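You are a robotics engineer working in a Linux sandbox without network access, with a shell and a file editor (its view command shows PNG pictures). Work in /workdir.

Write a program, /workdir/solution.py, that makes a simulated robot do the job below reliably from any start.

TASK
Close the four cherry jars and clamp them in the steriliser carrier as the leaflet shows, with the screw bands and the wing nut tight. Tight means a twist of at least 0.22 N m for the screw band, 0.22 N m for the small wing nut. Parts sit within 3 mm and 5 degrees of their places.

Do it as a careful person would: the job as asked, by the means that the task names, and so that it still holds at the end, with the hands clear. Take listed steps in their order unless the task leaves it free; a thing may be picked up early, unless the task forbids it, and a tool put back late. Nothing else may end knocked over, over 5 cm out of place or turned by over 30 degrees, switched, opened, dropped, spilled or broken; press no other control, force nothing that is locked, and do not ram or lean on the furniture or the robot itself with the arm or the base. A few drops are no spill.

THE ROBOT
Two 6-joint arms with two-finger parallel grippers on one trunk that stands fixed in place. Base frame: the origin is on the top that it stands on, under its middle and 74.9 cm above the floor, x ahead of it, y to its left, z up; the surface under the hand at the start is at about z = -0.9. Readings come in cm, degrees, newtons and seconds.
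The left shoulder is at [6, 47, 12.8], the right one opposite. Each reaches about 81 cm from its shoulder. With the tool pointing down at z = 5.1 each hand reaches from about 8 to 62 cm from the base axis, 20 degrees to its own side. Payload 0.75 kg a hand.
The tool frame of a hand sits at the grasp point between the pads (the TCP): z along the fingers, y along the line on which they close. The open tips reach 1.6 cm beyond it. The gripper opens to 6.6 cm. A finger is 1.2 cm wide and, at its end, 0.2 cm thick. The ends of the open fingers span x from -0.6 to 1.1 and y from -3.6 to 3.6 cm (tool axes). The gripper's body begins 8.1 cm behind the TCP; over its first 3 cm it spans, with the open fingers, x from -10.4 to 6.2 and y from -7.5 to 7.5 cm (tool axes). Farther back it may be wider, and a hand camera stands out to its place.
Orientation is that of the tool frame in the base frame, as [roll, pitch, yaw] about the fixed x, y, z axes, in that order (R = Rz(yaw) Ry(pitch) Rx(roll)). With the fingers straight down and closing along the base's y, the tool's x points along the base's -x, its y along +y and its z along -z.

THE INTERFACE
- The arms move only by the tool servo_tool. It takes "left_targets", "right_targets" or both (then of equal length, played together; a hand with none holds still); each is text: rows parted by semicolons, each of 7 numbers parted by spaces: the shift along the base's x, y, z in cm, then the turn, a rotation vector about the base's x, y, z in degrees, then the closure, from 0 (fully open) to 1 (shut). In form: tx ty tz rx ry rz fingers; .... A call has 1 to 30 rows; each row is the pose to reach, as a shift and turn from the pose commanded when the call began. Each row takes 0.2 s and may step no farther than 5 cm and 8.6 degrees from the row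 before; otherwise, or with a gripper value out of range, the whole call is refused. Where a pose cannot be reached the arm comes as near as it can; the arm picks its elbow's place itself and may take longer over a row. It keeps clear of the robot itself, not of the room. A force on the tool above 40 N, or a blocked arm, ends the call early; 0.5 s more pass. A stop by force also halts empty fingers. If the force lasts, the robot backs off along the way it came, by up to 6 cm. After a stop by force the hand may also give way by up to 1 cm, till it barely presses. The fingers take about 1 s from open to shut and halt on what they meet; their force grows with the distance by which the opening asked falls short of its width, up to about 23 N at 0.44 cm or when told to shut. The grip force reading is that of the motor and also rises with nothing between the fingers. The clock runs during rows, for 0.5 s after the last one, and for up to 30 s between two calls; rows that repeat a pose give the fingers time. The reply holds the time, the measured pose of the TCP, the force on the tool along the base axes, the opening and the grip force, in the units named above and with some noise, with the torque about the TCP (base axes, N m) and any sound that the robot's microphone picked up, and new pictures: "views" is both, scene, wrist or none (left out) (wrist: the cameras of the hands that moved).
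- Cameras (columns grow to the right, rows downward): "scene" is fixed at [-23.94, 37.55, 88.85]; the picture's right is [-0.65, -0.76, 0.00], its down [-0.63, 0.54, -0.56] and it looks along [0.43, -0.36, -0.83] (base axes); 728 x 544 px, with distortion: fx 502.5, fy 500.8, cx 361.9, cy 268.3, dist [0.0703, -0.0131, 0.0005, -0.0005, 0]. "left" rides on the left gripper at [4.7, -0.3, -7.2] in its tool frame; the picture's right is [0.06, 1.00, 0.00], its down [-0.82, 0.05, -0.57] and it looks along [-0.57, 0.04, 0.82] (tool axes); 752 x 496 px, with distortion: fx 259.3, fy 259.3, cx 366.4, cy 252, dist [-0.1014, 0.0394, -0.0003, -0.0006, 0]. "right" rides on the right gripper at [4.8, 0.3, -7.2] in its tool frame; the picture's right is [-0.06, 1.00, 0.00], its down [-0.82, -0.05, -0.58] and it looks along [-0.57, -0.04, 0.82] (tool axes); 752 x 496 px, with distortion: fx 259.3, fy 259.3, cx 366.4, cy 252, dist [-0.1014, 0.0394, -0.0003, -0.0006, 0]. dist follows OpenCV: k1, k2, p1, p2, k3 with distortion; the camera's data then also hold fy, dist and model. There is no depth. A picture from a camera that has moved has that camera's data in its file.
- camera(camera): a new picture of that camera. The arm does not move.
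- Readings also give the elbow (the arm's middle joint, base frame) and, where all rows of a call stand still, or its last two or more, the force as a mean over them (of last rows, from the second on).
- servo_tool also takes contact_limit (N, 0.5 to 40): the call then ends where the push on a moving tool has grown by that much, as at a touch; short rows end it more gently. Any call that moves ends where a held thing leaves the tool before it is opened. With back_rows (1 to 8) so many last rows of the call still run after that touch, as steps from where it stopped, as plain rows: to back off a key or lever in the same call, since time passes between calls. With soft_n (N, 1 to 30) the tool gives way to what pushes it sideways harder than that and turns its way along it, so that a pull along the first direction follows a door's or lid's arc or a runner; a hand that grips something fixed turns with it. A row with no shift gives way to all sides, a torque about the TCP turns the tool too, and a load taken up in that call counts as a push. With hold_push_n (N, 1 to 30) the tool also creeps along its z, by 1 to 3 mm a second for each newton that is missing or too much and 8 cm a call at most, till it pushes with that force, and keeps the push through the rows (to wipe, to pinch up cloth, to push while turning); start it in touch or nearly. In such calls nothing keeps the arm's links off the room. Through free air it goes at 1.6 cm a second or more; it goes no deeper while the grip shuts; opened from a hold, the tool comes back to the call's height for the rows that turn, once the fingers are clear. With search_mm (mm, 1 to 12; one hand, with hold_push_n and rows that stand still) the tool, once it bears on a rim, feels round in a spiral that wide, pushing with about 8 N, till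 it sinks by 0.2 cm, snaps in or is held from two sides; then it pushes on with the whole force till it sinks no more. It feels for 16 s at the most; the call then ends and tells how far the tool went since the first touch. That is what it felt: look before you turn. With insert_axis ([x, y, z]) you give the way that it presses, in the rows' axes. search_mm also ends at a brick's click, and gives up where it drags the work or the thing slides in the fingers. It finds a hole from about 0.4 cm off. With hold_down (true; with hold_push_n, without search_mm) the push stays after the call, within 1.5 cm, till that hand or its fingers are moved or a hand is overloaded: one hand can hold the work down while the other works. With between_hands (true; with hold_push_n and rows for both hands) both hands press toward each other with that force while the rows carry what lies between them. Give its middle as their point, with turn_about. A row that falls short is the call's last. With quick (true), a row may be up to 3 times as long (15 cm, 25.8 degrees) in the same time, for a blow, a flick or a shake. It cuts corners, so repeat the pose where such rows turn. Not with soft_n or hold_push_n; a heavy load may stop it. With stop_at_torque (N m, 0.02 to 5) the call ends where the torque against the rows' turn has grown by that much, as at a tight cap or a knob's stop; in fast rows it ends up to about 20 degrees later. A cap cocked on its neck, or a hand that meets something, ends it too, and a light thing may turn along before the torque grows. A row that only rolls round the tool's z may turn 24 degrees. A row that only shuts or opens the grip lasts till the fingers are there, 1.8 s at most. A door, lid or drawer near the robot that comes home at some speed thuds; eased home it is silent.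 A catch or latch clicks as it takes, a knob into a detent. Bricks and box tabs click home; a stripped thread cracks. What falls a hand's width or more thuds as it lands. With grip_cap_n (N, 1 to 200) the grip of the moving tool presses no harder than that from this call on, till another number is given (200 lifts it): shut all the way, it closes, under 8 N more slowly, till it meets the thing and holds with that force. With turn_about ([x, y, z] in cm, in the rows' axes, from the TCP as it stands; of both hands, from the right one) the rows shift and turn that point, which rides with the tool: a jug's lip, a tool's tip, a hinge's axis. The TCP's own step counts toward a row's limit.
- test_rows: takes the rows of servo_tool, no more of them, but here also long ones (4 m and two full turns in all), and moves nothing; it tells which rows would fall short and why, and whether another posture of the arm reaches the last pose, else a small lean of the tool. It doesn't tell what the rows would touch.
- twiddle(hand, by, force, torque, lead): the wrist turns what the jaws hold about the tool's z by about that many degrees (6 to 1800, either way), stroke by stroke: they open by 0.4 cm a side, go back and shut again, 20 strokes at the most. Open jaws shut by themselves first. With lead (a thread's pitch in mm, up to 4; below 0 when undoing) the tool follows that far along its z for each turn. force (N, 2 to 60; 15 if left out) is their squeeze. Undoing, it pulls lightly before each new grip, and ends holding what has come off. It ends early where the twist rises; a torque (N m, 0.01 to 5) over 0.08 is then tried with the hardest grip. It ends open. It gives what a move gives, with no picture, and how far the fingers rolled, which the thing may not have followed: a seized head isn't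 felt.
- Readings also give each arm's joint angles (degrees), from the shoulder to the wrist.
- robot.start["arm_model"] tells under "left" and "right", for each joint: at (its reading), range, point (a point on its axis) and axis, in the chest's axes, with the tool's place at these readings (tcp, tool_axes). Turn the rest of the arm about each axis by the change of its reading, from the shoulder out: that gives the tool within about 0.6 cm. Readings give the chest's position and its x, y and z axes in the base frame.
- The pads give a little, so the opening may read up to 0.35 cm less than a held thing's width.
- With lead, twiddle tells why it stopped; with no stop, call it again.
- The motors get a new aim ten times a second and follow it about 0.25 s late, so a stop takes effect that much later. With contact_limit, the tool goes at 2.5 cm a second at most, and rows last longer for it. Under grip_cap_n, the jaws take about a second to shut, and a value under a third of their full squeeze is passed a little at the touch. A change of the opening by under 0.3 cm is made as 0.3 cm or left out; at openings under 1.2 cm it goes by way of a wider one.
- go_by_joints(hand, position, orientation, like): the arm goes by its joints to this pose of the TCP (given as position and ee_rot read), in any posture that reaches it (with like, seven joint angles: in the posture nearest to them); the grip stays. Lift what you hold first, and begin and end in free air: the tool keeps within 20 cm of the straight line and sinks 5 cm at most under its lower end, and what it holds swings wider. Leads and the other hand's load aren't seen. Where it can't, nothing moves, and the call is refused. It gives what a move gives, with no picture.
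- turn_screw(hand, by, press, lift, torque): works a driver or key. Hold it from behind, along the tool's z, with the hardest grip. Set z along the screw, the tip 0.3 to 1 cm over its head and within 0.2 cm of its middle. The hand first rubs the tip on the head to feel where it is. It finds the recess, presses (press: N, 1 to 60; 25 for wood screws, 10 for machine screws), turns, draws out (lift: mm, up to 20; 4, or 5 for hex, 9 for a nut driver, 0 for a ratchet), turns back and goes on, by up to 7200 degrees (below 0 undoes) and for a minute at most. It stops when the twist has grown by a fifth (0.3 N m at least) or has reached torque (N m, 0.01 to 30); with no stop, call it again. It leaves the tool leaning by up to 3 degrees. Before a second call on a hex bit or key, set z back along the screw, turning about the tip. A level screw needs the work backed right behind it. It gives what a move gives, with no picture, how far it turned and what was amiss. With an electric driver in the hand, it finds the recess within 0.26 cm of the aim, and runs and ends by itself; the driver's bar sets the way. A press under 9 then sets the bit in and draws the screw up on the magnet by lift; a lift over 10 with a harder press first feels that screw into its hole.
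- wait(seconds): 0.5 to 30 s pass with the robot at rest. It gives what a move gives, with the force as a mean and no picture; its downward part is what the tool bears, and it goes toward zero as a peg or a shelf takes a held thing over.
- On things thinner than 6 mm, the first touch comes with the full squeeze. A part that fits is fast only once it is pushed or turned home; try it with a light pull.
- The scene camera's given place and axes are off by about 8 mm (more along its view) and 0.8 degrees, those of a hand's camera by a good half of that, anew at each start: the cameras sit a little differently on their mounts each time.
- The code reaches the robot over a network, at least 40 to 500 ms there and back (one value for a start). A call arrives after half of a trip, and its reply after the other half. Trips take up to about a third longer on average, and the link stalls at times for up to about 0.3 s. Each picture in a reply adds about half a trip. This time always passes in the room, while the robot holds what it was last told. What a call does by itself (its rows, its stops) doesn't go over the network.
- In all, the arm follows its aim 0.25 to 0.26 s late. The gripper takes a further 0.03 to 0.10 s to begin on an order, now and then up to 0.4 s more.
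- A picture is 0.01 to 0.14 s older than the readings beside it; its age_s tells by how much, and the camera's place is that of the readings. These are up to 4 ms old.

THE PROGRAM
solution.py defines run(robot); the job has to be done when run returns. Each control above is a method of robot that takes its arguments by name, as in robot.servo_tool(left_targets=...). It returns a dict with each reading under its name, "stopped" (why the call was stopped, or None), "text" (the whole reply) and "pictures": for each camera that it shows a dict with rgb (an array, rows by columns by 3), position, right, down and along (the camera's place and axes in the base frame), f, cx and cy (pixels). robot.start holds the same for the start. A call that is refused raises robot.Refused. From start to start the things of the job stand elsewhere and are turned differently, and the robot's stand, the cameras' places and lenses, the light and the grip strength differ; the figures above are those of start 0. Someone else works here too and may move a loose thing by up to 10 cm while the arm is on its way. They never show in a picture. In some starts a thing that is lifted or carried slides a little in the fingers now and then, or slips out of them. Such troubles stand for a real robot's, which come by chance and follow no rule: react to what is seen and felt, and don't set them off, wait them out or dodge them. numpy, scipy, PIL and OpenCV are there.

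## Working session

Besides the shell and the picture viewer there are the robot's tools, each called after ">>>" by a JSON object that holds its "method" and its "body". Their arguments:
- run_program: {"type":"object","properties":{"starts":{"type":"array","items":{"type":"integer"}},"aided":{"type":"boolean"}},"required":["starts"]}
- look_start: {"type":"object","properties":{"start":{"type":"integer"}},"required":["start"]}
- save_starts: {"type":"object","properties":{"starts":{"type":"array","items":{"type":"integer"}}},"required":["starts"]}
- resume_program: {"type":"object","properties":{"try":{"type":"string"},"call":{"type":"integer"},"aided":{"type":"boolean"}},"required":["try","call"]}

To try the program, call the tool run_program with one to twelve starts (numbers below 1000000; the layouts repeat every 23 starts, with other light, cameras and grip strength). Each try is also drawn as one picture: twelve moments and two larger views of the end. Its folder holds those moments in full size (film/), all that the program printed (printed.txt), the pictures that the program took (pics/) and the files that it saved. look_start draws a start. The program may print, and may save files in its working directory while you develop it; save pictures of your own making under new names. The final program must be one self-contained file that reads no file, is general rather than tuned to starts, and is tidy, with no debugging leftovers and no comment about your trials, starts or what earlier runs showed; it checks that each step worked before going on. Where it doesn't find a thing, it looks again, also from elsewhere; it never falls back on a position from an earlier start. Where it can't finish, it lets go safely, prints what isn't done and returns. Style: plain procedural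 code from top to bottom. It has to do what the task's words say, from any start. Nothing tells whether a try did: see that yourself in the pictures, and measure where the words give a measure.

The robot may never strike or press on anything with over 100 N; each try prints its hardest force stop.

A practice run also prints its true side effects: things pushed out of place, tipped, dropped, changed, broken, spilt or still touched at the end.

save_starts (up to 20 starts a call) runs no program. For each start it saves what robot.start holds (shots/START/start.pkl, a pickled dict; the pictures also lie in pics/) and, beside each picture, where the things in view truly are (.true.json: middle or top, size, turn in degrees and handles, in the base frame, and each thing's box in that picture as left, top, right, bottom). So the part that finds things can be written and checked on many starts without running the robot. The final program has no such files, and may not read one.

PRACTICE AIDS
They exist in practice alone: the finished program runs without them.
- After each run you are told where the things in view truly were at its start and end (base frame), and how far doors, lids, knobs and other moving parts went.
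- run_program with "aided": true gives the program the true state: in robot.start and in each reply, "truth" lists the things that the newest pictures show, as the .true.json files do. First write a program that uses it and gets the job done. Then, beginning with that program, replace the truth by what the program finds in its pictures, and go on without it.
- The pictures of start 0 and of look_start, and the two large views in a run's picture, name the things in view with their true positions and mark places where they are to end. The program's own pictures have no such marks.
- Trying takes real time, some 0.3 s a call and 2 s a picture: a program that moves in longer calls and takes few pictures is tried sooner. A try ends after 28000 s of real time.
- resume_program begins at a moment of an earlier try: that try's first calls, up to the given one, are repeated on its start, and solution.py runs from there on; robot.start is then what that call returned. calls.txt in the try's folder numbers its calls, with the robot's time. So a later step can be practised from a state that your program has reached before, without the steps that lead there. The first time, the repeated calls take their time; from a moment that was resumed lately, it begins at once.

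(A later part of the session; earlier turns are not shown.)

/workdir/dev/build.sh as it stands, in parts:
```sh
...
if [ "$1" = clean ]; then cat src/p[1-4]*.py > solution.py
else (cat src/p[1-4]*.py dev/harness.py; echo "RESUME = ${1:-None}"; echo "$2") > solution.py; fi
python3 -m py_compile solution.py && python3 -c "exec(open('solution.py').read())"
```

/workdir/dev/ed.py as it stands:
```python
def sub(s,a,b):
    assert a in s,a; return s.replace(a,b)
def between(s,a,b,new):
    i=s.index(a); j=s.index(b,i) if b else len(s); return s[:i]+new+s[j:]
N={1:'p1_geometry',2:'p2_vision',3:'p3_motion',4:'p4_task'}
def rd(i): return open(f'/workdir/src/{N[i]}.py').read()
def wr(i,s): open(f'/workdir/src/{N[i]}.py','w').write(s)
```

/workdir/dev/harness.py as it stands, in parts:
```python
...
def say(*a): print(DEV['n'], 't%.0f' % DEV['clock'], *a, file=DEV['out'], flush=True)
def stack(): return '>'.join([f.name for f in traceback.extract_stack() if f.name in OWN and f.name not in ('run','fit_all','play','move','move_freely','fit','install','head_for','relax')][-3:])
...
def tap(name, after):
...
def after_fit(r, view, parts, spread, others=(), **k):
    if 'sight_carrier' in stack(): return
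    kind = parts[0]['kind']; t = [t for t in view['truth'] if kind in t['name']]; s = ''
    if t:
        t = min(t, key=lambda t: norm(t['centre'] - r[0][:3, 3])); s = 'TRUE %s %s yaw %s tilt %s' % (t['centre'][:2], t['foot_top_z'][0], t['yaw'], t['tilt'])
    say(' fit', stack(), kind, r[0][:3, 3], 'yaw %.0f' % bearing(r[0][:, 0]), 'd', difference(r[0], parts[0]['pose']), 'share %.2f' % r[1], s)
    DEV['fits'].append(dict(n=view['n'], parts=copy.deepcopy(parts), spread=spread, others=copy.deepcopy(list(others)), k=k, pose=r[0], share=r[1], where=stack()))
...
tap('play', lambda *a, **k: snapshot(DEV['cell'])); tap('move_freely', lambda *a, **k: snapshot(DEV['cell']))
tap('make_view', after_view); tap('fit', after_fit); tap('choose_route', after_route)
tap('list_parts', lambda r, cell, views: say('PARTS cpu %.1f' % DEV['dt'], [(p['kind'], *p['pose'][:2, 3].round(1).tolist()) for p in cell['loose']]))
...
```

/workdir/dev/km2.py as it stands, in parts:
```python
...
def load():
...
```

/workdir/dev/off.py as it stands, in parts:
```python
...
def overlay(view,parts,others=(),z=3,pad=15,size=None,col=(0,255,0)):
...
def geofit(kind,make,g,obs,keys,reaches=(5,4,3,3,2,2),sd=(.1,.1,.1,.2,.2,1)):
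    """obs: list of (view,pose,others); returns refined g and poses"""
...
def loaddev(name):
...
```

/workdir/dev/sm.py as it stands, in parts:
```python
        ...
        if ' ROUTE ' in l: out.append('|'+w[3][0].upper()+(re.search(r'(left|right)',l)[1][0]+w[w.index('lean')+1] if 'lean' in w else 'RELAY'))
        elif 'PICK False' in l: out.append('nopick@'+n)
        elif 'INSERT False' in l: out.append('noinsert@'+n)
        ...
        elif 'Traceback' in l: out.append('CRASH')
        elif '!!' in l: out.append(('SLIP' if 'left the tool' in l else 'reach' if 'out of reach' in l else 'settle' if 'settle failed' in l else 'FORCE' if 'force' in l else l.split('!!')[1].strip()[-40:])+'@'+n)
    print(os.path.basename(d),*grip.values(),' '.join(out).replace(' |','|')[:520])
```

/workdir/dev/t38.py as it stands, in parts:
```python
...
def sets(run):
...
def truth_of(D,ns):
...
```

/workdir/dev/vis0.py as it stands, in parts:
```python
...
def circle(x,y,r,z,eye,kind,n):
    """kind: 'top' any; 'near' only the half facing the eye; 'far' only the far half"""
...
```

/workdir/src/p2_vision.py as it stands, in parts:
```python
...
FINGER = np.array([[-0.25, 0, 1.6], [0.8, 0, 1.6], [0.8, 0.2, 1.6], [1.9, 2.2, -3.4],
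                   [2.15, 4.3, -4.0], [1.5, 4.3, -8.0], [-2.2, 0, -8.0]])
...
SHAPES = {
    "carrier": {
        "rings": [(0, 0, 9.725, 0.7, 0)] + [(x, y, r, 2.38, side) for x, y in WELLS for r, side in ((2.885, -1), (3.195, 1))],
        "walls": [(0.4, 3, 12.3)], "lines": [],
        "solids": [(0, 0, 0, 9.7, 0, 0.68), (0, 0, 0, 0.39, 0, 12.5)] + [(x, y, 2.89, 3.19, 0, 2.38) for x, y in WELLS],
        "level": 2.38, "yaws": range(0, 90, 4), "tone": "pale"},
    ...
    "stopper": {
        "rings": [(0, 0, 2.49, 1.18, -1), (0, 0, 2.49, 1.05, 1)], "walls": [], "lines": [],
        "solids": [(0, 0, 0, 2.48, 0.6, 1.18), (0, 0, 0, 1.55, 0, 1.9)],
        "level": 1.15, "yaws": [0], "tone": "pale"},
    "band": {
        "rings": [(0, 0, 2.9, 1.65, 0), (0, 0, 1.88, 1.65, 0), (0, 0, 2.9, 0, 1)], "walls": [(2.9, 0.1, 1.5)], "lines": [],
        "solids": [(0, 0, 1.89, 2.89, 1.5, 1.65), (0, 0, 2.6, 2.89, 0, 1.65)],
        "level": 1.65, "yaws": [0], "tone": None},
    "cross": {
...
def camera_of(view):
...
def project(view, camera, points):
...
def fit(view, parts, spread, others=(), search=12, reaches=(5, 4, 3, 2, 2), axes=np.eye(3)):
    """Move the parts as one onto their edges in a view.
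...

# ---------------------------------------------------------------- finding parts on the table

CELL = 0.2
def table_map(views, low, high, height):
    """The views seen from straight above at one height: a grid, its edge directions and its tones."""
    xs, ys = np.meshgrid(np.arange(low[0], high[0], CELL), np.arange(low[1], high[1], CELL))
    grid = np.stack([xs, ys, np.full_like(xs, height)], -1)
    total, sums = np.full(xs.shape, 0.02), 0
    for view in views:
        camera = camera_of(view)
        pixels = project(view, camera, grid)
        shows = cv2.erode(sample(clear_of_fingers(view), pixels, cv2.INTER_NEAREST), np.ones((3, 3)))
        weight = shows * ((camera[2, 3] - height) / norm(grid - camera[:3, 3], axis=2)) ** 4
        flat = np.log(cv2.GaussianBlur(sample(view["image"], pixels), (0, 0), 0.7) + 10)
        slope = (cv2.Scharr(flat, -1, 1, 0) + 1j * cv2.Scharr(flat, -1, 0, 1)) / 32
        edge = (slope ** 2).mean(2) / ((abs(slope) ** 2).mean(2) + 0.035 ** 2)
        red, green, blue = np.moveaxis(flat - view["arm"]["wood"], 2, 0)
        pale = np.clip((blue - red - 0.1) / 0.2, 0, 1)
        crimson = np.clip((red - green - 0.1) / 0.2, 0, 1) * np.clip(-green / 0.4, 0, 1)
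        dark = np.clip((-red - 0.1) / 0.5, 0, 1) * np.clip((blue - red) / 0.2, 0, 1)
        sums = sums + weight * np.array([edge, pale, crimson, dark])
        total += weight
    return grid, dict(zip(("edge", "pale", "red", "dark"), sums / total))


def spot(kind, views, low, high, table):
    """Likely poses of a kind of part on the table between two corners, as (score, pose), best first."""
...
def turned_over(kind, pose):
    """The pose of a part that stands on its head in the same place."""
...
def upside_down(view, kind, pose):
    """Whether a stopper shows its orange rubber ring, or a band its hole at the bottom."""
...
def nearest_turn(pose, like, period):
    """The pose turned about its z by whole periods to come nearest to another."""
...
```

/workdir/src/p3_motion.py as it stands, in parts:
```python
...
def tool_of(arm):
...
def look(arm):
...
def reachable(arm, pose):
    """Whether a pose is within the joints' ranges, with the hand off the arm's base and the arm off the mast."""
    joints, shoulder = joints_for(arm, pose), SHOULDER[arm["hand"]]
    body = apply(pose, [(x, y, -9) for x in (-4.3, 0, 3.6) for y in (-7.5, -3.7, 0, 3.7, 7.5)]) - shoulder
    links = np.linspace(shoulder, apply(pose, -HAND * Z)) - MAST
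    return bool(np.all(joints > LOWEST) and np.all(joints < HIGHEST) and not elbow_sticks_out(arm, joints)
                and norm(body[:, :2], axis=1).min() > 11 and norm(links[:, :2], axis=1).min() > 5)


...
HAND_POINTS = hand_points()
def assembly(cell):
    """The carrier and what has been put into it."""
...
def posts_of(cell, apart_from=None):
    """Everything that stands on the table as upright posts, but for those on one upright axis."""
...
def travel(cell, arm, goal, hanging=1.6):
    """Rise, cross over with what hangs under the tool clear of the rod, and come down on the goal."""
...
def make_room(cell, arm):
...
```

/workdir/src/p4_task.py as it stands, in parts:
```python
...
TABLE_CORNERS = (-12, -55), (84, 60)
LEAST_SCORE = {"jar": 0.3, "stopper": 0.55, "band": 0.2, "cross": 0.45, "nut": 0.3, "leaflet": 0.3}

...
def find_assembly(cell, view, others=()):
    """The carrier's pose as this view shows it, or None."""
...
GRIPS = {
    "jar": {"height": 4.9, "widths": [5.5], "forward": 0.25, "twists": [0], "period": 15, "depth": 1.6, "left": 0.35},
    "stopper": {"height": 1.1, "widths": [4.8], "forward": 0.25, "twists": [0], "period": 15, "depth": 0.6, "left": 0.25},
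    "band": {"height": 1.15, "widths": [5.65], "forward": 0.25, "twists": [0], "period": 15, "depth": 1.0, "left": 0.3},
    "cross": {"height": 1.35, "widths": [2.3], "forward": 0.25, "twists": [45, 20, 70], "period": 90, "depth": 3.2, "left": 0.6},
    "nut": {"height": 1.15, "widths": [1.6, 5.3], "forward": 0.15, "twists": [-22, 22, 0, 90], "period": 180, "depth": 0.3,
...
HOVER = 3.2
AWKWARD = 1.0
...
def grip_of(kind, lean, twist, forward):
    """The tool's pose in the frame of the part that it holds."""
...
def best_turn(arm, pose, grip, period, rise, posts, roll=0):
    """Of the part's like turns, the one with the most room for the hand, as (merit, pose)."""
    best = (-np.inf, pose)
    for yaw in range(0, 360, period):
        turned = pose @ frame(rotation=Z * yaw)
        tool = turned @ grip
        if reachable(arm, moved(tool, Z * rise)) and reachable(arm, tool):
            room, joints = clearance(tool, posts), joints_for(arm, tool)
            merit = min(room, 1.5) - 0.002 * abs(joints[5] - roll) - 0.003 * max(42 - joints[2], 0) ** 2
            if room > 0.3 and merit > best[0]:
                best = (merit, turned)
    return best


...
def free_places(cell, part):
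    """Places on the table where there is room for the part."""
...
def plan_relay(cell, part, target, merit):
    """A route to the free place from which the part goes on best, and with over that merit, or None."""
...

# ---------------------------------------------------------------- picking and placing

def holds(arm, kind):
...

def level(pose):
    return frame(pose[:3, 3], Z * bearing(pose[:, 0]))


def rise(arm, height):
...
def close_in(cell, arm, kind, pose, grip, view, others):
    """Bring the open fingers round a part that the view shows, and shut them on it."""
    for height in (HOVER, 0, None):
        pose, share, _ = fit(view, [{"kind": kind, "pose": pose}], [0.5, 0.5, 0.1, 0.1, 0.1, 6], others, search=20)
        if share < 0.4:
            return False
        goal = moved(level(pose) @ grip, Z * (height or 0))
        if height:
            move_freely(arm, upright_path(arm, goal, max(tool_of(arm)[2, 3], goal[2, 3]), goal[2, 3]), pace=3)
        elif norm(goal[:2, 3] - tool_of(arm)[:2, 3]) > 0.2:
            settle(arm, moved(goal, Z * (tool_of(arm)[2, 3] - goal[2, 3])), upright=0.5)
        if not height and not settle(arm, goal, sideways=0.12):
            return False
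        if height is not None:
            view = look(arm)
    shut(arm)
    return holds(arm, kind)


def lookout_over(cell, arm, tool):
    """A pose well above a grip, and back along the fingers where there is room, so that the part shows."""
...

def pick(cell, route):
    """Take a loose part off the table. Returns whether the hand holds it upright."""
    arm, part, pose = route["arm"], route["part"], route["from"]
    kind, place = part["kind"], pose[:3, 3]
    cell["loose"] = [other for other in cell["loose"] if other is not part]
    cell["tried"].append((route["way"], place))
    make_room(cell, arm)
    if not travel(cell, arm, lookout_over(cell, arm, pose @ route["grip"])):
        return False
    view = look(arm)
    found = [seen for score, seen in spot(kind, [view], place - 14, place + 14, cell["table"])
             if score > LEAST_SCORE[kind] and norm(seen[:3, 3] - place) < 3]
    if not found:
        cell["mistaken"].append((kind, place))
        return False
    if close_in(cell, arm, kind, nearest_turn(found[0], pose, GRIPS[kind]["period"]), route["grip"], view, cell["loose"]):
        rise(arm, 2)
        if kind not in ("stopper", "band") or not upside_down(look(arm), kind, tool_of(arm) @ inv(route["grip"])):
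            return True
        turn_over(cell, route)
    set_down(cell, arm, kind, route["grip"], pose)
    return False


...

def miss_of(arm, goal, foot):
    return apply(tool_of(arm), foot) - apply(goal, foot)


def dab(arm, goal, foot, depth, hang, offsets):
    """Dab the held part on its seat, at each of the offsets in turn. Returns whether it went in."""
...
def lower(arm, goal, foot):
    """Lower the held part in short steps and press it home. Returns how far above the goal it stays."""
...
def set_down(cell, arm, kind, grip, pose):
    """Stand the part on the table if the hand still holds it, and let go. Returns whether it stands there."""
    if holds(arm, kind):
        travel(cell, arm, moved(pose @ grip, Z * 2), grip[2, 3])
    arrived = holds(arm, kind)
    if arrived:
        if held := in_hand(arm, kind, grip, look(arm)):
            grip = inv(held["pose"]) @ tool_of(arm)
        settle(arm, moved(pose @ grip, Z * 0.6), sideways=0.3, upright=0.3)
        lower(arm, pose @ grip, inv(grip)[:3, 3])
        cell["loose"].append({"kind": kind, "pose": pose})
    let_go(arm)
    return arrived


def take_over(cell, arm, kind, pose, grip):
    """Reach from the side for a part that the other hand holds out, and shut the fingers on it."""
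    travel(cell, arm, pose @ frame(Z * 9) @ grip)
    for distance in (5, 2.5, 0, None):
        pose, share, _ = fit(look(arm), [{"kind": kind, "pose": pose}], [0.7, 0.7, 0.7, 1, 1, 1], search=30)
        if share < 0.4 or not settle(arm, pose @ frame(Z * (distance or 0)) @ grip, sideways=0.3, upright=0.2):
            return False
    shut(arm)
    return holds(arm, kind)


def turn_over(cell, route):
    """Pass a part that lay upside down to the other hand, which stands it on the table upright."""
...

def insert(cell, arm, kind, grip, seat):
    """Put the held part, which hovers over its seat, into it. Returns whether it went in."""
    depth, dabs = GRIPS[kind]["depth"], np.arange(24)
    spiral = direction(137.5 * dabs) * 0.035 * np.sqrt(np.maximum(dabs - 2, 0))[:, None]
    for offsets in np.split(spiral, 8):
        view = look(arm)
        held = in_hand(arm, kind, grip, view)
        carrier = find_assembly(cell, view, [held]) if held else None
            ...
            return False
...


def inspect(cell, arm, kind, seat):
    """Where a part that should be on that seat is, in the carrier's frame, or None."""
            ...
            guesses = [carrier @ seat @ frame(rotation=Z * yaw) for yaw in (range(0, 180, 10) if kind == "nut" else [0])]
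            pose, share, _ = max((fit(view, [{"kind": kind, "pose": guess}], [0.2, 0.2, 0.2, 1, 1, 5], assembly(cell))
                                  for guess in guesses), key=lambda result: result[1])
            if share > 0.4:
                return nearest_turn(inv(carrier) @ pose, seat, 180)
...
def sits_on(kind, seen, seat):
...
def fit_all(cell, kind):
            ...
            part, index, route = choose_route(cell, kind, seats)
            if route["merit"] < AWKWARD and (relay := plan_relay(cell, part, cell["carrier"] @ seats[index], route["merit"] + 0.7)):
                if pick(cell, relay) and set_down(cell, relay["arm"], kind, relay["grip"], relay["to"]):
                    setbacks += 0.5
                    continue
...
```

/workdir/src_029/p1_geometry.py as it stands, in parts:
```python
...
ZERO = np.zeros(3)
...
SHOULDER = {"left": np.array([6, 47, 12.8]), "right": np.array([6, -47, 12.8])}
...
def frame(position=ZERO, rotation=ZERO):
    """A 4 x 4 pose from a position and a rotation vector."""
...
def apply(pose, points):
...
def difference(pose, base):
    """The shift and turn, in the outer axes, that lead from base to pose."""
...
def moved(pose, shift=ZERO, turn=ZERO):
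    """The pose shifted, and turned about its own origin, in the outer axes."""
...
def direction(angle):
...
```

View /workdir/v/a.png

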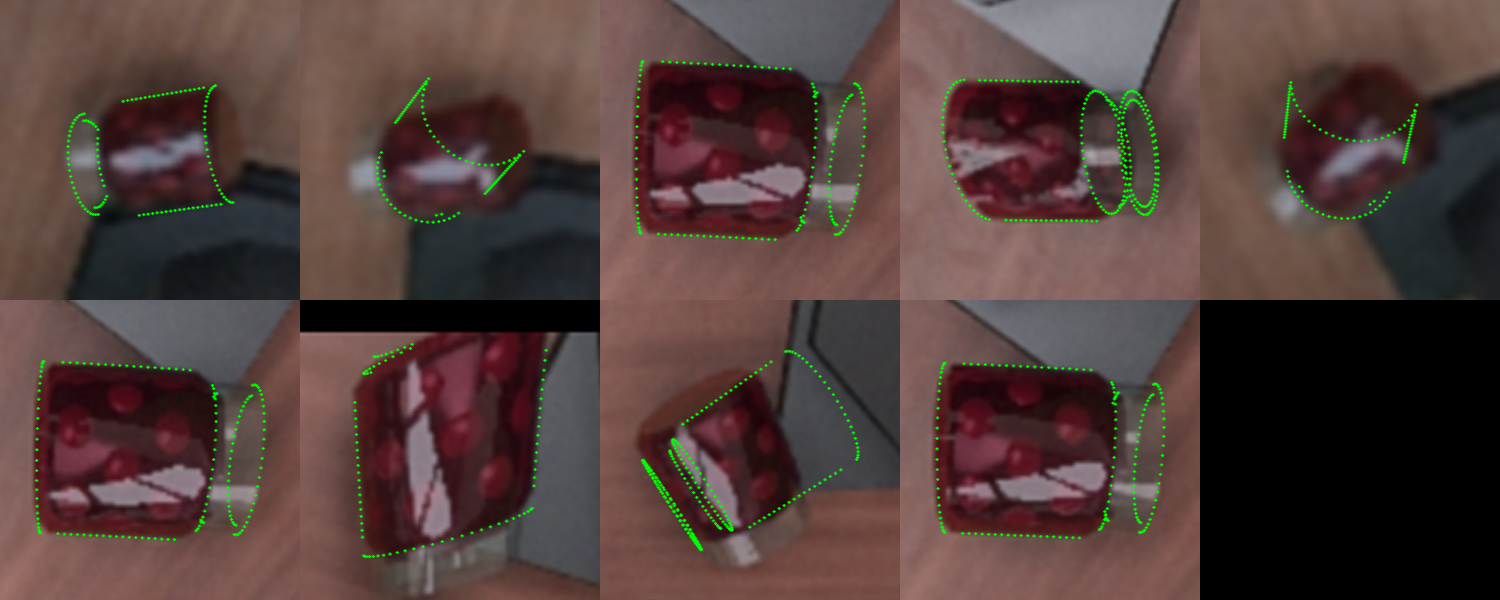

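```bash
cd /workdir/dev && python3 - <<'E'
from off import *
D=loaddev('029_start14'); n=sorted(D['views'])[5]
a=D['V'][n]['image']; u=project(D['V'][n],camera_of(D['V'][n]),np.array([20.4,-51.4,2.5])); cv2.circle(a,tuple(u.astype(int)),20,(0,255,0))
b=loaddev('030_start29')['V'][154]['image']
cv2.imwrite('../v/a.png',np.hstack([a,b])[...,::-1].astype(np.uint8))
E
```

```text
(no output)
```

View /workdir/v/a.png

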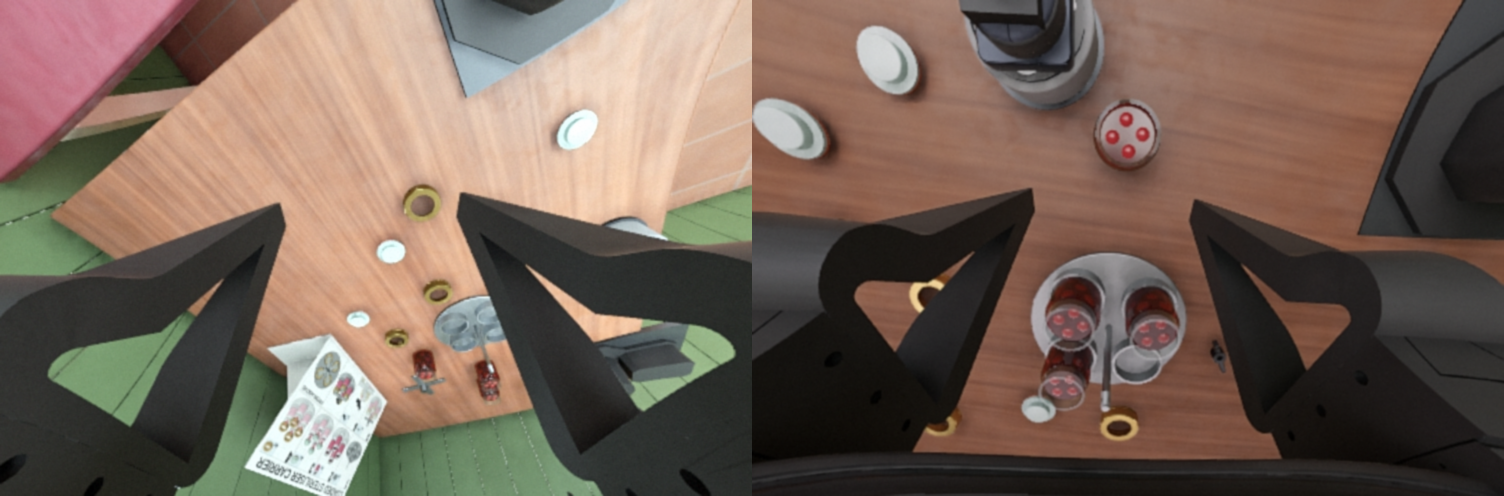

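```bash
cd /workdir/dev && python3 - <<'E'
exec(open('ed.py').read())
s=rd(2)
s=sub(s,"total, sums = np.full(xs.shape, 0.02), 0","total, sums = np.full(xs.shape, 0.06), 0")
s=sub(s," * np.clip(-green / 0.4, 0, 1)","")
s=sub(s,'''# ---------------------------------------------------------------- finding parts on the table
''','''def best_fit(view, kind, guesses, spread, others=(), favour=0.0, **options):
    """The pose and share of the best fit of one part from several guesses, the first of them favoured."""
    fits = [fit(view, [{"kind": kind, "pose": guess}], spread, others, **options)[:2] for guess in guesses]
    best = max(fits, key=lambda result: result[1])
    return best if best[1] > fits[0][1] + favour else fits[0]


# ---------------------------------------------------------------- finding parts on the table
''')
wr(2,s)
s=rd(3)
s=sub(s,'''    """Whether a pose is within the joints' ranges, with the hand off the arm's base and the arm off the mast."""''','''    """Whether a pose is within the joints' ranges, and clear of the arm's base, the mast and any wall beside."""''')
s=sub(s,'''                and norm(body[:, :2], axis=1).min() > 11 and norm(links[:, :2], axis=1).min() > 5)''','''                and norm(body[:, :2], axis=1).min() > 11 and norm(links[:, :2], axis=1).min() > 5
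                and abs(links[-1, 1]) < 56 and abs(apply(pose, HAND_POINTS)[:, 1]).max() < 61)''')
wr(3,s)
s=rd(4)
s=sub(s,'"band": 0.2, "cross": 0.45','"band": 0.5, "cross": 0.45')
s=sub(s,"        turned = pose @ frame(rotation=Z * yaw)\n","        turned = moved(pose, turn=Z * yaw)\n")
s=sub(s,'''# ---------------------------------------------------------------- picking and placing
''','''def plan_righting(cell, part):
    """A route that takes a jar from its side to a free place upright, or None."""
    rest = dict(cell, loose=[other for other in cell["loose"] if other is not part])
    posts, best = np.vstack([posts_of(rest), (0, 0, 1e3, cell["table"] + 0.5)]), {"merit": -np.inf}
    for arm in cell["arms"]:
        places = sorted(free_places(cell, part), key=lambda place: abs(norm(place - SHOULDER[arm["hand"]]) - 36))
        for lean in (-45, 45, -35, 35, -55, 55, -65):
            grip = grip_of("jar", lean, 180 * (lean < 0), GRIPS["jar"]["forward"])
            taking, start = best_turn(arm, part["pose"], grip, 360, HOVER, posts)
            for place in places[:12] if taking > -np.inf else []:
                giving, end = best_turn(arm, frame(place), grip, 15, HOVER, posts)
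                merit = taking + giving - 0.02 * abs(abs(lean) - 45)
                if merit > best["merit"]:
                    best = {"merit": merit, "way": ("jar", arm["hand"], lean), "arm": arm, "part": part, "grip": grip,
                            "from": start, "to": end}
    return best if "arm" in best else None


# ---------------------------------------------------------------- picking and placing
''')
wr(4,s)
E
cat > t44.py <<'E'
from t38 import *
def recognise(cell, view, pose):
    spread=[0.7, 0.7, 0.1, 0.1, 0.1, 10]
    up=best_fit(view,'jar',[moved(pose,(x,y,0)) for x in (-1.4,0,1.4) for y in (-1.4,0,1.4)],spread,cell['loose'],search=16)
    ly=best_fit(view,'jar',[moved(pose,turn=Z*y)@frame((-2.9,0,2.8),Y*90) for y in range(0,360,15)],spread,cell['loose'],search=20)
    return up,ly
R=[]
for d in sorted(glob.glob('/workdir/runs/029_*')+glob.glob('/workdir/runs/030_*'))[int(sys.argv[1])::2]:
    run=d.split('/')[-1]; D,S=sets(run); tb=D['cell']['table']
    for what,ns in [s for s in S if s[0]=='first']:
        cell=D['cells'][ns[0]]; (kind,*_),place=cell['tried'][-1]
        if kind!='jar': continue
        up,ly=recognise(cell,D['V'][ns[0]],frame(place)); R.append((up[1],ly[1])); tr=min([c for k,c in truth_of(D,ns) if k=='jar']+[ZERO],key=lambda c:norm(c-place))
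        if up[1]<.65 or ly[1]>up[1]-.1 or norm((up[0][:3,3]-tr)[:2])>1.3: print(run,ns,'%.2f %.2f'%R[-1],up[0][:2,3],tr[:2])
print(np.percentile(R,[5,50,95],axis=0).T)
E
export OMP_NUM_THREADS=1; (python3 t44.py 0 & python3 t44.py 1; wait) 2>&1 | tail -40 | cut -c1-150
```

```text
029_start21 [184] 0.72 0.70 [18.26 18.87] [17.7 18.8]
[[0.68 0.79 0.85]
 [0.27 0.32 0.53]]
030_start31 [180] 0.43 0.70 [13.69 33.25] [23.   3.8]
030_start31 [211] 0.43 0.71 [13.13 33.29] [23.   3.8]
030_start31 [242] 0.42 0.71 [13.49 32.87] [23.   3.8]
030_start31 [273] 0.45 0.67 [14.28 33.87] [23.   3.8]
030_start31 [304] 0.45 0.74 [14.19 32.82] [23.   3.8]
030_start31 [335] 0.45 0.74 [13.9  33.38] [23.   3.8]
[[0.44 0.82 0.89]
 [0.3  0.35 0.71]]
```

```bash
cd /workdir/dev && python3 - <<'E'
exec(open('ed.py').read())
s=rd(4)
s=sub(s,'''def level(pose):
''','''def tilt(pose):
    return np.degrees(np.arccos(min(pose[2, 2], 1)))


def level(pose):
''')
s=sub(s,"        goal = moved(level(pose) @ grip, Z * (height or 0))\n","        goal = moved((level(pose) if tilt(pose) < 45 else pose) @ grip, Z * (height or 0))\n")
s=between(s,'def pick(cell, route):','def miss_of(','''def recognise(cell, view, kind, pose):
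    """The pose of the part that a close view shows near the noted one, or None. A jar may lie on its side."""
    place = np.r_[apply(pose, 2.9 * Z)[:2], cell["table"]]
    if kind != "jar":
        found = [seen for score, seen in spot(kind, [view], place - 14, place + 14, cell["table"])
                 if score > LEAST_SCORE[kind] and norm(seen[:3, 3] - place) < 3]
        return nearest_turn(found[0], pose, GRIPS[kind]["period"]) if found else None
    as_noted = [moved(pose, (x, y, 0)) for x in (-1.4, 0, 1.4) for y in (-1.4, 0, 1.4)]
    on_its_side = [frame(place, Z * yaw) @ frame((-2.9, 0, 2.8), Y * 90) for yaw in range(0, 360, 15)]
    for guesses in (as_noted, on_its_side):
        seen, share = best_fit(view, kind, guesses, [0.7, 0.7, 0.1, 0.1, 0.1, 10], cell["loose"], search=18)
        if share > 0.57:
            return seen
    return None


def pick(cell, route):
    """Take a loose part off the table. Returns whether the hand holds it as the route has it."""
    arm, part, pose = route["arm"], route["part"], route["from"]
    kind, place = part["kind"], pose[:3, 3]
    cell["loose"] = [other for other in cell["loose"] if other is not part]
    cell["tried"].append((route["way"], place))
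    make_room(cell, arm)
    if not travel(cell, arm, lookout_over(cell, arm, pose @ route["grip"])):
        return False
    view = look(arm)
    seen = recognise(cell, view, kind, pose)
    if seen is None:
        cell["mistaken"].append((kind, place))
        return False
    if tilt(seen) > tilt(pose) + 45:
        if righting := plan_righting(cell, seen):
            relay(cell, righting)
        return False
    if close_in(cell, arm, kind, seen, route["grip"], view, cell["loose"]):
        rise(arm, 2)
        if kind not in ("stopper", "band") or not upside_down(look(arm), kind, tool_of(arm) @ inv(route["grip"])):
            return True
        turn_over(cell, route)
    set_down(cell, arm, kind, route["grip"], pose)
    return False


def in_hand(arm, kind, grip, view):
    """The held part as the view shows it, also where it has slid or swung in the fingers, or None."""
    tool = tool_of(arm)
    guesses = [moved(tool @ inv(grip), -Z * slide) for slide in (0, 0.4, 0.8, 1.2)]
    guesses += [tool @ frame(Z, Y * swing) @ frame(-Z) @ inv(grip) for swing in (-30, -18, -8, 8, 18, 30)]
    pose, share = best_fit(view, kind, guesses, [0.2, 0.1, 0.2, 0.5, 1.5, 3], favour=0.13, search=20, axes=tool[:3, :3])
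    return {"kind": kind, "pose": pose} if share > 0.4 and holds(arm, kind) else None


''')
s=sub(s,'''        if held := in_hand(arm, kind, grip, look(arm)):
''','''        if kind == "jar" and (held := in_hand(arm, kind, grip, look(arm))):
''')
s=sub(s,'''def take_over(''','''def relay(cell, route):
    """Take a part to another place on the table. Returns whether it stands there."""
    return pick(cell, route) and set_down(cell, route["arm"], route["part"]["kind"], route["grip"], route["to"])


def take_over(''')
s=sub(s,'''            if route["merit"] < AWKWARD and (relay := plan_relay(cell, part, cell["carrier"] @ seats[index], route["merit"] + 0.7)):
                if pick(cell, relay) and set_down(cell, relay["arm"], kind, relay["grip"], relay["to"]):
''','''            target = cell["carrier"] @ seats[index]
            if route["merit"] < AWKWARD and (detour := plan_relay(cell, part, target, route["merit"] + 0.7)):
                if relay(cell, detour):
''')
s=between(s,'def plan_righting(','    for arm in cell["arms"]:','''def plan_righting(cell, pose):
    """A route that takes a jar from its side, at that pose, to a free place upright, or None."""
    part, best = {"kind": "jar", "pose": pose}, {"merit": -np.inf}
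    posts = np.vstack([posts_of(cell), (0, 0, 1e3, cell["table"] + 0.5)])
''')
s=sub(s,'best_turn(arm, part["pose"], grip, 360, HOVER, posts)','best_turn(arm, pose, grip, 360, HOVER, posts)')
s=between(s,'def insert(','def inspect(','''def look_at_held(cell, arm, kind, grip):
    """The poses of the held part and of the carrier as a new picture shows them, or None."""
    view = look(arm)
    held = in_hand(arm, kind, grip, view)
    carrier = find_assembly(cell, view, [held]) if held else None
    return None if carrier is None or tilt(held["pose"]) > 15 else (held["pose"], carrier)


def insert(cell, arm, kind, grip, seat):
    """Put the held part, which hovers over its seat, into it. Returns whether it is felt and seen to be in."""
    depth, dabs = GRIPS[kind]["depth"], np.arange(24)
    spiral = direction(137.5 * dabs) * 0.035 * np.sqrt(np.maximum(dabs - 2, 0))[:, None]
    for offsets in np.split(spiral, 8):
        if not (seen := look_at_held(cell, arm, kind, grip)):
            return False
        pose, carrier = seen
        grip, target = inv(pose) @ tool_of(arm), carrier @ seat
        goal, foot = (target if kind == "cross" else nearest_turn(target, pose, 1)) @ grip, inv(grip)[:3, 3]
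        # A stopper hangs a little short of home, as the fingertips meet the jar's rim first.
        hang = max(depth - apply(grip, FINGER[:2])[:, 2].min(), 0) * (kind == "stopper")
        # The nut sinks so little that the rod's top has to be felt first.
        if kind == "nut":
            offsets = np.vstack([0.5 * X, offsets])
        if dab(arm, goal, foot, depth, hang, offsets) and holds(arm, kind):
            gap = lower(arm, moved(goal, Z * hang), foot)
            # The cross may catch on the step below the rod's thread.
            if kind == "cross" and 1 < gap < 2 and dab(arm, goal, foot, gap, 0, spiral[:12]):
                gap = lower(arm, goal, foot)
            if gap < GRIPS[kind]["left"] and (seen := look_at_held(cell, arm, kind, grip)):
                if sits_on(kind, inv(seen[1]) @ seen[0], seat):
                    return True
            rise(arm, depth + 1.2 - miss_of(arm, goal, foot)[2])
    return False


''')
s=sub(s,'''            pose, share, _ = max((fit(view, [{"kind": kind, "pose": guess}], [0.2, 0.2, 0.2, 1, 1, 5], assembly(cell))
                                  for guess in guesses), key=lambda result: result[1])
''','''            pose, share = best_fit(view, kind, guesses, [0.2, 0.2, 0.2, 1, 1, 5], assembly(cell))
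''')
wr(4,s)
h=open('harness.py').read()
h=sub(h,"    if 'sight_carrier' in stack(): return\n","    if 'sight_carrier' in stack() or 'best_fit' in stack(): return\n")
h=sub(h,"tap('make_view', after_view); tap('fit', after_fit);","tap('best_fit', lambda r, view, kind, guesses, spread, others=(), favour=0, **k: after_fit(r, view, [dict(kind=kind, pose=guesses[0])], spread, others, **k)); tap('sits_on', lambda r, kind, seen, seat: r or say('!! askew', stack(), difference(seen, seat))); tap('plan_righting', lambda r, cell, pose: say('RIGHTING', pose[:3, 3], r and (r['way'], r['merit'], r['to'][:2, 3])))\ntap('make_view', after_view); tap('fit', after_fit);")
open('harness.py','w').write(h)
t=open('sm.py').read()
t=sub(t,"'SLIP' if 'left the tool' in l else","'SLIP' if 'left the tool' in l else 'askew' if 'askew' in l else")
t=sub(t,"        elif 'PICK False' in l:","        elif 'RIGHTING' in l: out.append('righting@'+n)\n        elif 'PICK False' in l:")
open('sm.py','w').write(t)
E
cat > t43.py <<'E'
from off import *
for f in ('p3_motion','p4_task'): exec(open(f'/workdir/src/{f}.py').read())
holds=lambda *a: True
R=pickle.load(open('inhand.pkl','rb')); H={'jar':3.6,'stopper':.95,'band':.82,'cross':1.1,'nut':.9}; S={}
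for r in R[int(sys.argv[1])::2]:
    v=dict(r['view']); v['image']=cv2.GaussianBlur(cv2.imdecode(v['png'],1).astype(np.float32),(0,0),0.6); k=r['kind']
    arm=dict(v['arm'],joints=v['joints']); h=in_hand(arm,k,inv(r['guess'])@tool_of(arm),v)
    if not h: print(r['run'],r['n'],k,'None'); continue
    e=apply(h['pose'],Z*H[k])-r['true']
    if norm(e[:2])>.25 or abs(e[2])>.35 or abs(tilt(h['pose'])-r['tilt'])>3: print(r['run'],r['n'],k,e,'tilt %.0f'%tilt(h['pose']),r['tilt'])
E
export OMP_NUM_THREADS=1; (python3 t43.py 0 & python3 t43.py 1; wait) 2>&1 | sort | cut -c1-150 | head -50
```

```text
027_start1 1027 stopper [0.02 0.07 0.12] tilt 1 179
027_start1 520 stopper [-0.06 -0.01 -0.12] tilt 2 8
027_start1 719 stopper [-0.03  0.06  0.2 ] tilt 2 179
027_start1 729 stopper [-0.13  0.08  0.21] tilt 0 178
027_start1 736 stopper [-0.11  0.1   0.18] tilt 1 178
027_start1 745 stopper [-0.1   0.02  0.12] tilt 2 179
027_start1 753 stopper [-0.07  0.07  0.12] tilt 1 178
027_start1 767 stopper [-0.08  0.    0.12] tilt 1 179
027_start1 776 stopper [-0.01  0.02  0.18] tilt 1 178
027_start1 783 stopper [-0.06  0.07  0.14] tilt 1 178
027_start1 793 stopper [-0.04  0.05  0.17] tilt 0 178
027_start1 803 stopper [-0.09  0.04  0.1 ] tilt 1 178
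027_start1 812 stopper [-0.1   0.03  0.18] tilt 0 178
027_start1 820 stopper [-0.04 -0.    0.21] tilt 1 178
027_start1 874 stopper [0.07 0.12 0.23] tilt 2 179
027_start1 882 stopper [0.03 0.09 0.34] tilt 0 177
027_start1 892 stopper [-0.02  0.06  0.14] tilt 0 177
027_start1 902 stopper [-0.05  0.04  0.14] tilt 0 177
027_start1 909 stopper [-0.07  0.02  0.14] tilt 0 176
027_start1 918 stopper [-0.01  0.04  0.2 ] tilt 1 176
027_start1 927 stopper [-0.02  0.01  0.12] tilt 1 176
027_start1 936 stopper [ 0.   -0.01  0.14] tilt 1 175
027_start1 944 stopper [-0.02  0.06  0.15] tilt 0 176
027_start1 952 stopper [-0.07  0.01  0.11] tilt 1 176
027_start1 960 stopper [-0.07  0.15  0.13] tilt 1 176
027_start1 972 stopper [-0.07  0.09  0.17] tilt 1 176
027_start13 238 stopper [ 0.06  0.12 -0.17] tilt 8 1
027_start13 283 stopper [ 0.01 -0.01 -0.02] tilt 1 4
027_start13 291 stopper [-0.04 -0.04  0.01] tilt 1 4
027_start13 312 stopper [-0.07  0.04 -0.01] tilt 1 4
027_start13 319 stopper [ 0.11  0.01 -0.03] tilt 1 4
027_start13 337 stopper [0.05 0.02 0.  ] tilt 0 4
027_start2 794 band [-0.1   0.06 -0.21] tilt 3 6
027_start3 224 stopper [-0.03  0.07 -0.13] tilt 8 0
027_start3 253 stopper [-0.03  0.02 -0.14] tilt 0 4
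029_start1 305 stopper [ 0.07 -0.04 -0.23] tilt 19 14
029_start1 330 stopper [ 0.12 -0.25 -0.65] tilt 1 15
029_start15 165 jar None
029_start16 416 band [ 0.01  0.3  -0.44] tilt 2 1
029_start19 374 band [-0.02  0.25 -0.27] tilt 3 1
029_start20 316 stopper [-0.11 -0.04 -0.41] tilt 0 1
029_start22 622 band [ 0.19  0.2  -0.16] tilt 1 1
```

```bash
cd /workdir/dev && cat > t45.py <<'E'
from off import *
for f in ('p3_motion','p4_task'): exec(open(f'/workdir/src/{f}.py').read())
holds=lambda *a: True
R={(r['run'],r['n']):r for r in pickle.load(open('inhand.pkl','rb'))}; ims=[]
for key in [('029_start16',416),('029_start19',374),('029_start22',622),('030_start23',526),('030_start30',422),('027_start13',238),('027_start3',224),('029_start1',330)]:
    r=R[key]; v=dict(r['view']); v['image']=cv2.GaussianBlur(cv2.imdecode(v['png'],1).astype(np.float32),(0,0),0.6); k=r['kind']
    arm=dict(v['arm'],joints=v['joints']); h=in_hand(arm,k,inv(r['guess'])@tool_of(arm),v)
    ims.append(overlay(v,[h],size=360,pad=15))
cv2.imwrite('../v/a.png',np.vstack([np.hstack(ims[:4]),np.hstack(ims[4:])]))
E
OMP_NUM_THREADS=1 python3 t45.py
```

```text
(no output)
```

View /workdir/v/a.png

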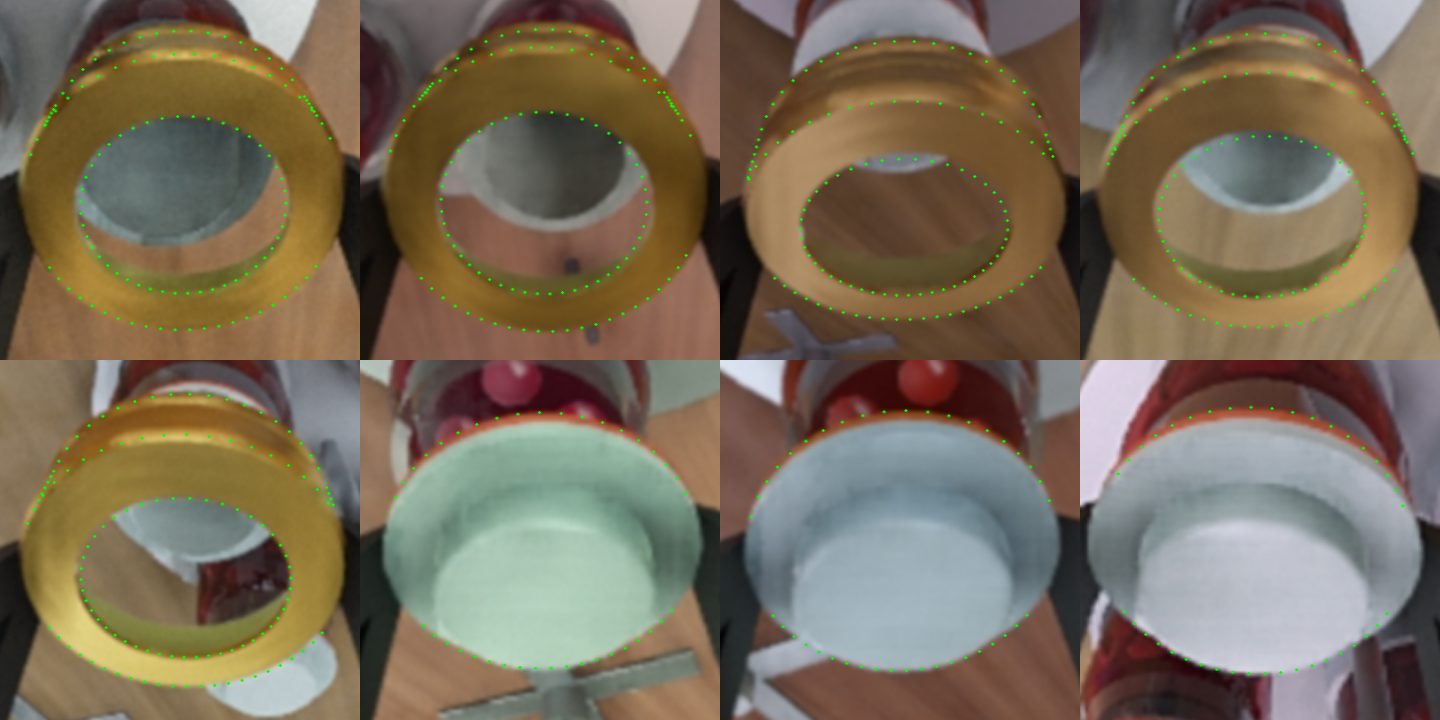

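```bash
cd /workdir/dev && cat > t46.py <<'E'
from off import *
for f in ('p3_motion','p4_task'): exec(open(f'/workdir/src/{f}.py').read())
holds=lambda *a: True
k=sys.argv[1]; H={'stopper':.95,'band':.82}[k]
R=[r for r in pickle.load(open('inhand.pkl','rb')) if r['kind']==k and r['tilt']<90]
if k=='stopper': R=[r for i,r in enumerate(R) if r['run'][:3]!='027' or i%3==0 or r['tilt']>3]
for r in R: r['view']['image']=cv2.GaussianBlur(cv2.imdecode(r['view']['png'],1).astype(np.float32),(0,0),0.6)
def run(name):
    E=[]; P=[]
    for r in R:
        v=r['view']; arm=dict(v['arm'],joints=v['joints']); h=in_hand(arm,k,inv(r['guess'])@tool_of(arm),v); p=h['pose'] if h else r['guess']; P.append(p)
        E.append([*((apply(p,Z*H)-r['true'])@level(p)[:3,:3]),tilt(p)-r['tilt'],fit(v,[dict(kind=k,pose=p)],[.01]*6,search=1)[1]])
    E=np.array(E); print(name,'mean',E.mean(0),'sd',E.std(0),'max',abs(E).max(0)[:4],'minshare %.2f'%E[:,4].min(),'bad',(norm(E[:,:2],axis=1)>.2).sum(),flush=True); return P
P=run('now'); S=SHAPES[k]; obs=[(r['view'],p,()) for r,p in list(zip(R,P))[::2]]
if k=='band':
    mk=lambda g:dict(rings=[(0,0,2.9,1.65,-1),(0,0,g['h'],1.65,-1),(0,0,g['hn'],1.65,1),(0,0,2.9,g['z0'],1),(0,0,g['ri'],0,-1)])
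    g=dict(h=1.88,hn=1.88,z0=0,ri=2.58); S['solids']=[(0,0,1.92,2.89,1.5,1.64),(0,0,2.85,2.89,0,1.64)]
    for ri in (2.55,2.75): g['ri']=ri; geofit(k,mk,g,obs,list(g))
    run('far top + inner'); S['rings']=S['rings']+[(0,0,2.9,1.65,1)]; run('+near top')
else:
    mk=lambda g:dict(rings=[(0,0,2.49,1.18,-1),(0,0,2.49,g['zn'],1),(0,0,g['rk'],g['zk'],0)])
    g=dict(zn=1.05,rk=1.55,zk=1.9); S['solids']=[(0,0,0,2.48,.6,1.18),(0,0,0,1.5,0,1.85)]
    geofit(k,mk,g,obs,list(g)); run('knob')
    mk2=lambda g:dict(rings=mk(g)['rings']+[(0,0,2.49,g['zr'],1)]); g['zr']=.7
    geofit(k,mk2,g,obs,['zr','zn']); run('knob+rubber')
E
export OMP_NUM_THREADS=1; python3 t46.py band > a.txt 2>&1 & python3 t46.py stopper > b.txt 2>&1; wait; cat a.txt b.txt | cut -c1-200
```

```text
now mean [ 0.02 -0.   -0.07  0.03  0.76] sd [0.08 0.05 0.1  0.73 0.1 ] max [0.3  0.13 0.44 3.14] minshare 0.48 bad 6
band {'h': 1.912, 'hn': 1.886, 'z0': -0.008, 'ri': 2.722} res 0.37
band {'h': 1.916, 'hn': 1.887, 'z0': -0.011, 'ri': 2.722} res 0.36
far top + inner mean [ 0.01 -0.   -0.06 -0.03  0.89] sd [0.06 0.05 0.08 0.79 0.07] max [0.27 0.13 0.41 4.86] minshare 0.62 bad 1
+near top mean [ 0.03 -0.   -0.08 -0.05  0.81] sd [0.08 0.06 0.1  0.84 0.08] max [0.32 0.13 0.42 4.86] minshare 0.52 bad 6
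now mean [-0.04  0.01 -0.06  0.01  0.9 ] sd [0.08 0.05 0.08 1.83 0.07] max [ 0.27  0.12  0.65 13.55] minshare 0.65 bad 1
stopper {'zn': 0.996, 'rk': 1.657, 'zk': 1.957} res 0.36
knob mean [-0.03  0.01 -0.06  0.16  0.82] sd [0.08 0.05 0.07 1.22 0.07] max [0.33 0.13 0.24 5.46] minshare 0.60 bad 4
stopper {'zn': 0.996, 'rk': 1.657, 'zk': 1.957, 'zr': 0.804} res 0.39
knob+rubber mean [-0.02  0.01 -0.07  0.24  0.82] sd [0.07 0.05 0.06 1.17 0.07] max [0.25 0.13 0.28 3.06] minshare 0.63 bad 3
```

```bash
cd /workdir/dev && python3 - <<'E'
exec(open('ed.py').read())
s=rd(2)
s=sub(s,'''        "rings": [(0, 0, 2.49, 1.18, -1), (0, 0, 2.49, 1.05, 1)], "walls": [], "lines": [],
        "solids": [(0, 0, 0, 2.48, 0.6, 1.18), (0, 0, 0, 1.55, 0, 1.9)],
''','''        "rings": [(0, 0, 2.49, 1.18, -1), (0, 0, 2.49, 1.0, 1), (0, 0, 2.49, 0.8, 1), (0, 0, 1.66, 1.93, 0)],
        "walls": [], "lines": [],
        "solids": [(0, 0, 0, 2.48, 0.8, 1.18), (0, 0, 0, 1.6, 0, 1.9)],
''')
s=sub(s,'''        "rings": [(0, 0, 2.9, 1.65, 0), (0, 0, 1.88, 1.65, 0), (0, 0, 2.9, 0, 1)], "walls": [(2.9, 0.1, 1.5)], "lines": [],
        "solids": [(0, 0, 1.89, 2.89, 1.5, 1.65), (0, 0, 2.6, 2.89, 0, 1.65)],
''','''        "rings": [(0, 0, 2.9, 1.65, -1), (0, 0, 1.9, 1.65, 0), (0, 0, 2.9, 0, 1), (0, 0, 2.72, 0, -1)],
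        "walls": [(2.9, 0.1, 1.5)], "lines": [],
        "solids": [(0, 0, 1.91, 2.89, 1.5, 1.65), (0, 0, 2.75, 2.89, 0, 1.65)],
''')
wr(2,s)
E
cat > t47.py <<'E'
from off import *
import collections
R=collections.defaultdict(list)
for run in sys.argv[1:]:
    D=loaddev(run); seen=set()
    for f in D['fits']:
        k=f['parts'][0]['kind']; w=f['where'].split('>')[-1]
        if k not in('stopper','band') or (f['n'],w) in seen: continue
        seen.add((f['n'],w)); v=D['V'][f['n']]; ts=[t for t in v['truth'] if k in t['name']]
        if not ts or f['share']<.3: continue
        t=min(ts,key=lambda t:norm(t['centre']-f['pose'][:3,3])); iv='inv' if t['tilt']>120 else 'up'
        if w=='upside_down':
            a,b=(fit(v,[dict(kind=k,pose=g)],f['spread'])[1] for g in (f['parts'][0]['pose'],turned_over(k,f['parts'][0]['pose']))); R[k,w,iv].append([a,b-a,0,0,0,0,0,0]); continue
        p,s,_=fit(v,f['parts'],f['spread'],f['others'],**f['k']); R[k,w,iv].append([f['share'],s,*difference(p,f['pose'])])
for k,r in sorted(R.items()):
    r=np.array(r); print(*k,len(r),'old',np.percentile(r[:,0],[0,50]),'new',np.percentile(r[:,1],[0,50,100]),'d mean',r[:,2:5].mean(0),'max',abs(r[:,2:7]).max(0))
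E
export OMP_NUM_THREADS=1; python3 t47.py 028_start0 028_start3 029_start1 > a.txt & python3 t47.py 030_start23 030_start26 030_start30 030_start44 030_start33 029_start16 > b.txt; wait; cat a.txt; echo; cat b.txt
```

```text
band close_in inv 3 old [0.59 0.65] new [0.54 0.63 0.68] d mean [ 0.01 -0.01 -0.01] max [0.02 0.02 0.03 0.02 0.02]
band close_in up 18 old [0.55 0.74] new [0.61 0.81 0.94] d mean [-0.01 -0.02  0.  ] max [0.05 0.06 0.1  0.02 0.02]
band in_hand inv 2 old [0.53 0.59] new [0.43 0.5  0.56] d mean [-0.    0.01  0.01] max [0.   0.01 0.02 0.67 0.43]
band in_hand up 6 old [0.5  0.79] new [0.69 0.89 0.96] d mean [-0.   -0.02 -0.  ] max [0.01 0.07 0.06 1.24 0.69]
band inspect up 29 old [0.72 0.81] new [0.75 0.91 0.96] d mean [ 0.   -0.    0.01] max [0.02 0.01 0.04 0.72 0.73]
band take_over up 16 old [0.6  0.73] new [0.59 0.7  0.89] d mean [-0.    0.02  0.01] max [0.01 0.14 0.05 0.67 0.01]
band upside_down up 4 old [0.85 0.93] new [-0.56 -0.48 -0.37] d mean [0. 0. 0.] max [0. 0. 0. 0. 0.]
stopper close_in inv 6 old [0.87 0.95] new [0.45 0.56 0.62] d mean [ 0.01 -0.02 -0.01] max [0.03 0.06 0.04 0.02 0.01]
stopper close_in up 24 old [0.54 1.  ] new [0.39 0.85 0.99] d mean [ 0.    0.03 -0.01] max [0.11 0.59 0.11 0.01 0.02]
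stopper in_hand inv 2 old [0.77 0.83] new [0.44 0.46 0.47] d mean [0.04 0.01 0.04] max [0.07 0.02 0.04 1.43 1.9 ]
stopper in_hand up 7 old [0.31 0.77] new [0.35 0.73 0.9 ] d mean [-0.    0.06  0.03] max [0.12 0.54 0.24 3.46 1.38]
stopper inspect up 5 old [0.53 0.91] new [0.46 0.8  0.9 ] d mean [ 0.01 -0.07  0.04] max [0.06 0.3  0.23 0.43 0.53]
stopper take_over up 12 old [0.66 0.85] new [0.4  0.54 0.9 ] d mean [0.04 0.07 0.04] max [0.38 0.9  0.7  1.41 0.01]

band close_in up 66 old [0.58 0.79] new [0.63 0.84 0.94] d mean [-0.02 -0.01  0.01] max [0.07 0.13 0.14 0.05 0.03]
band in_hand up 24 old [0.53 0.77] new [0.68 0.87 0.96] d mean [-0.   -0.02  0.03] max [0.13 0.14 0.18 1.94 1.31]
band inspect up 162 old [0.32 0.83] new [0.26 0.9  0.99] d mean [ 0.   -0.    0.01] max [0.31 0.31 0.06 1.11 1.32]
band upside_down up 22 old [0.68 0.89] new [-0.54 -0.41 -0.27] d mean [0. 0. 0.] max [0. 0. 0. 0. 0.]
stopper close_in up 77 old [0.42 1.  ] new [0.51 0.93 1.  ] d mean [ 0.02  0.01 -0.04] max [0.08 0.11 0.25 0.02 0.02]
stopper in_hand up 31 old [0.57 0.92] new [0.58 0.84 0.91] d mean [ 0.01  0.02 -0.02] max [0.11 0.13 0.33 2.88 1.07]
stopper inspect up 25 old [0.58 0.96] new [0.6  0.9  0.97] d mean [ 0.01  0.02 -0.04] max [0.05 0.08 0.27 0.95 0.43]
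```

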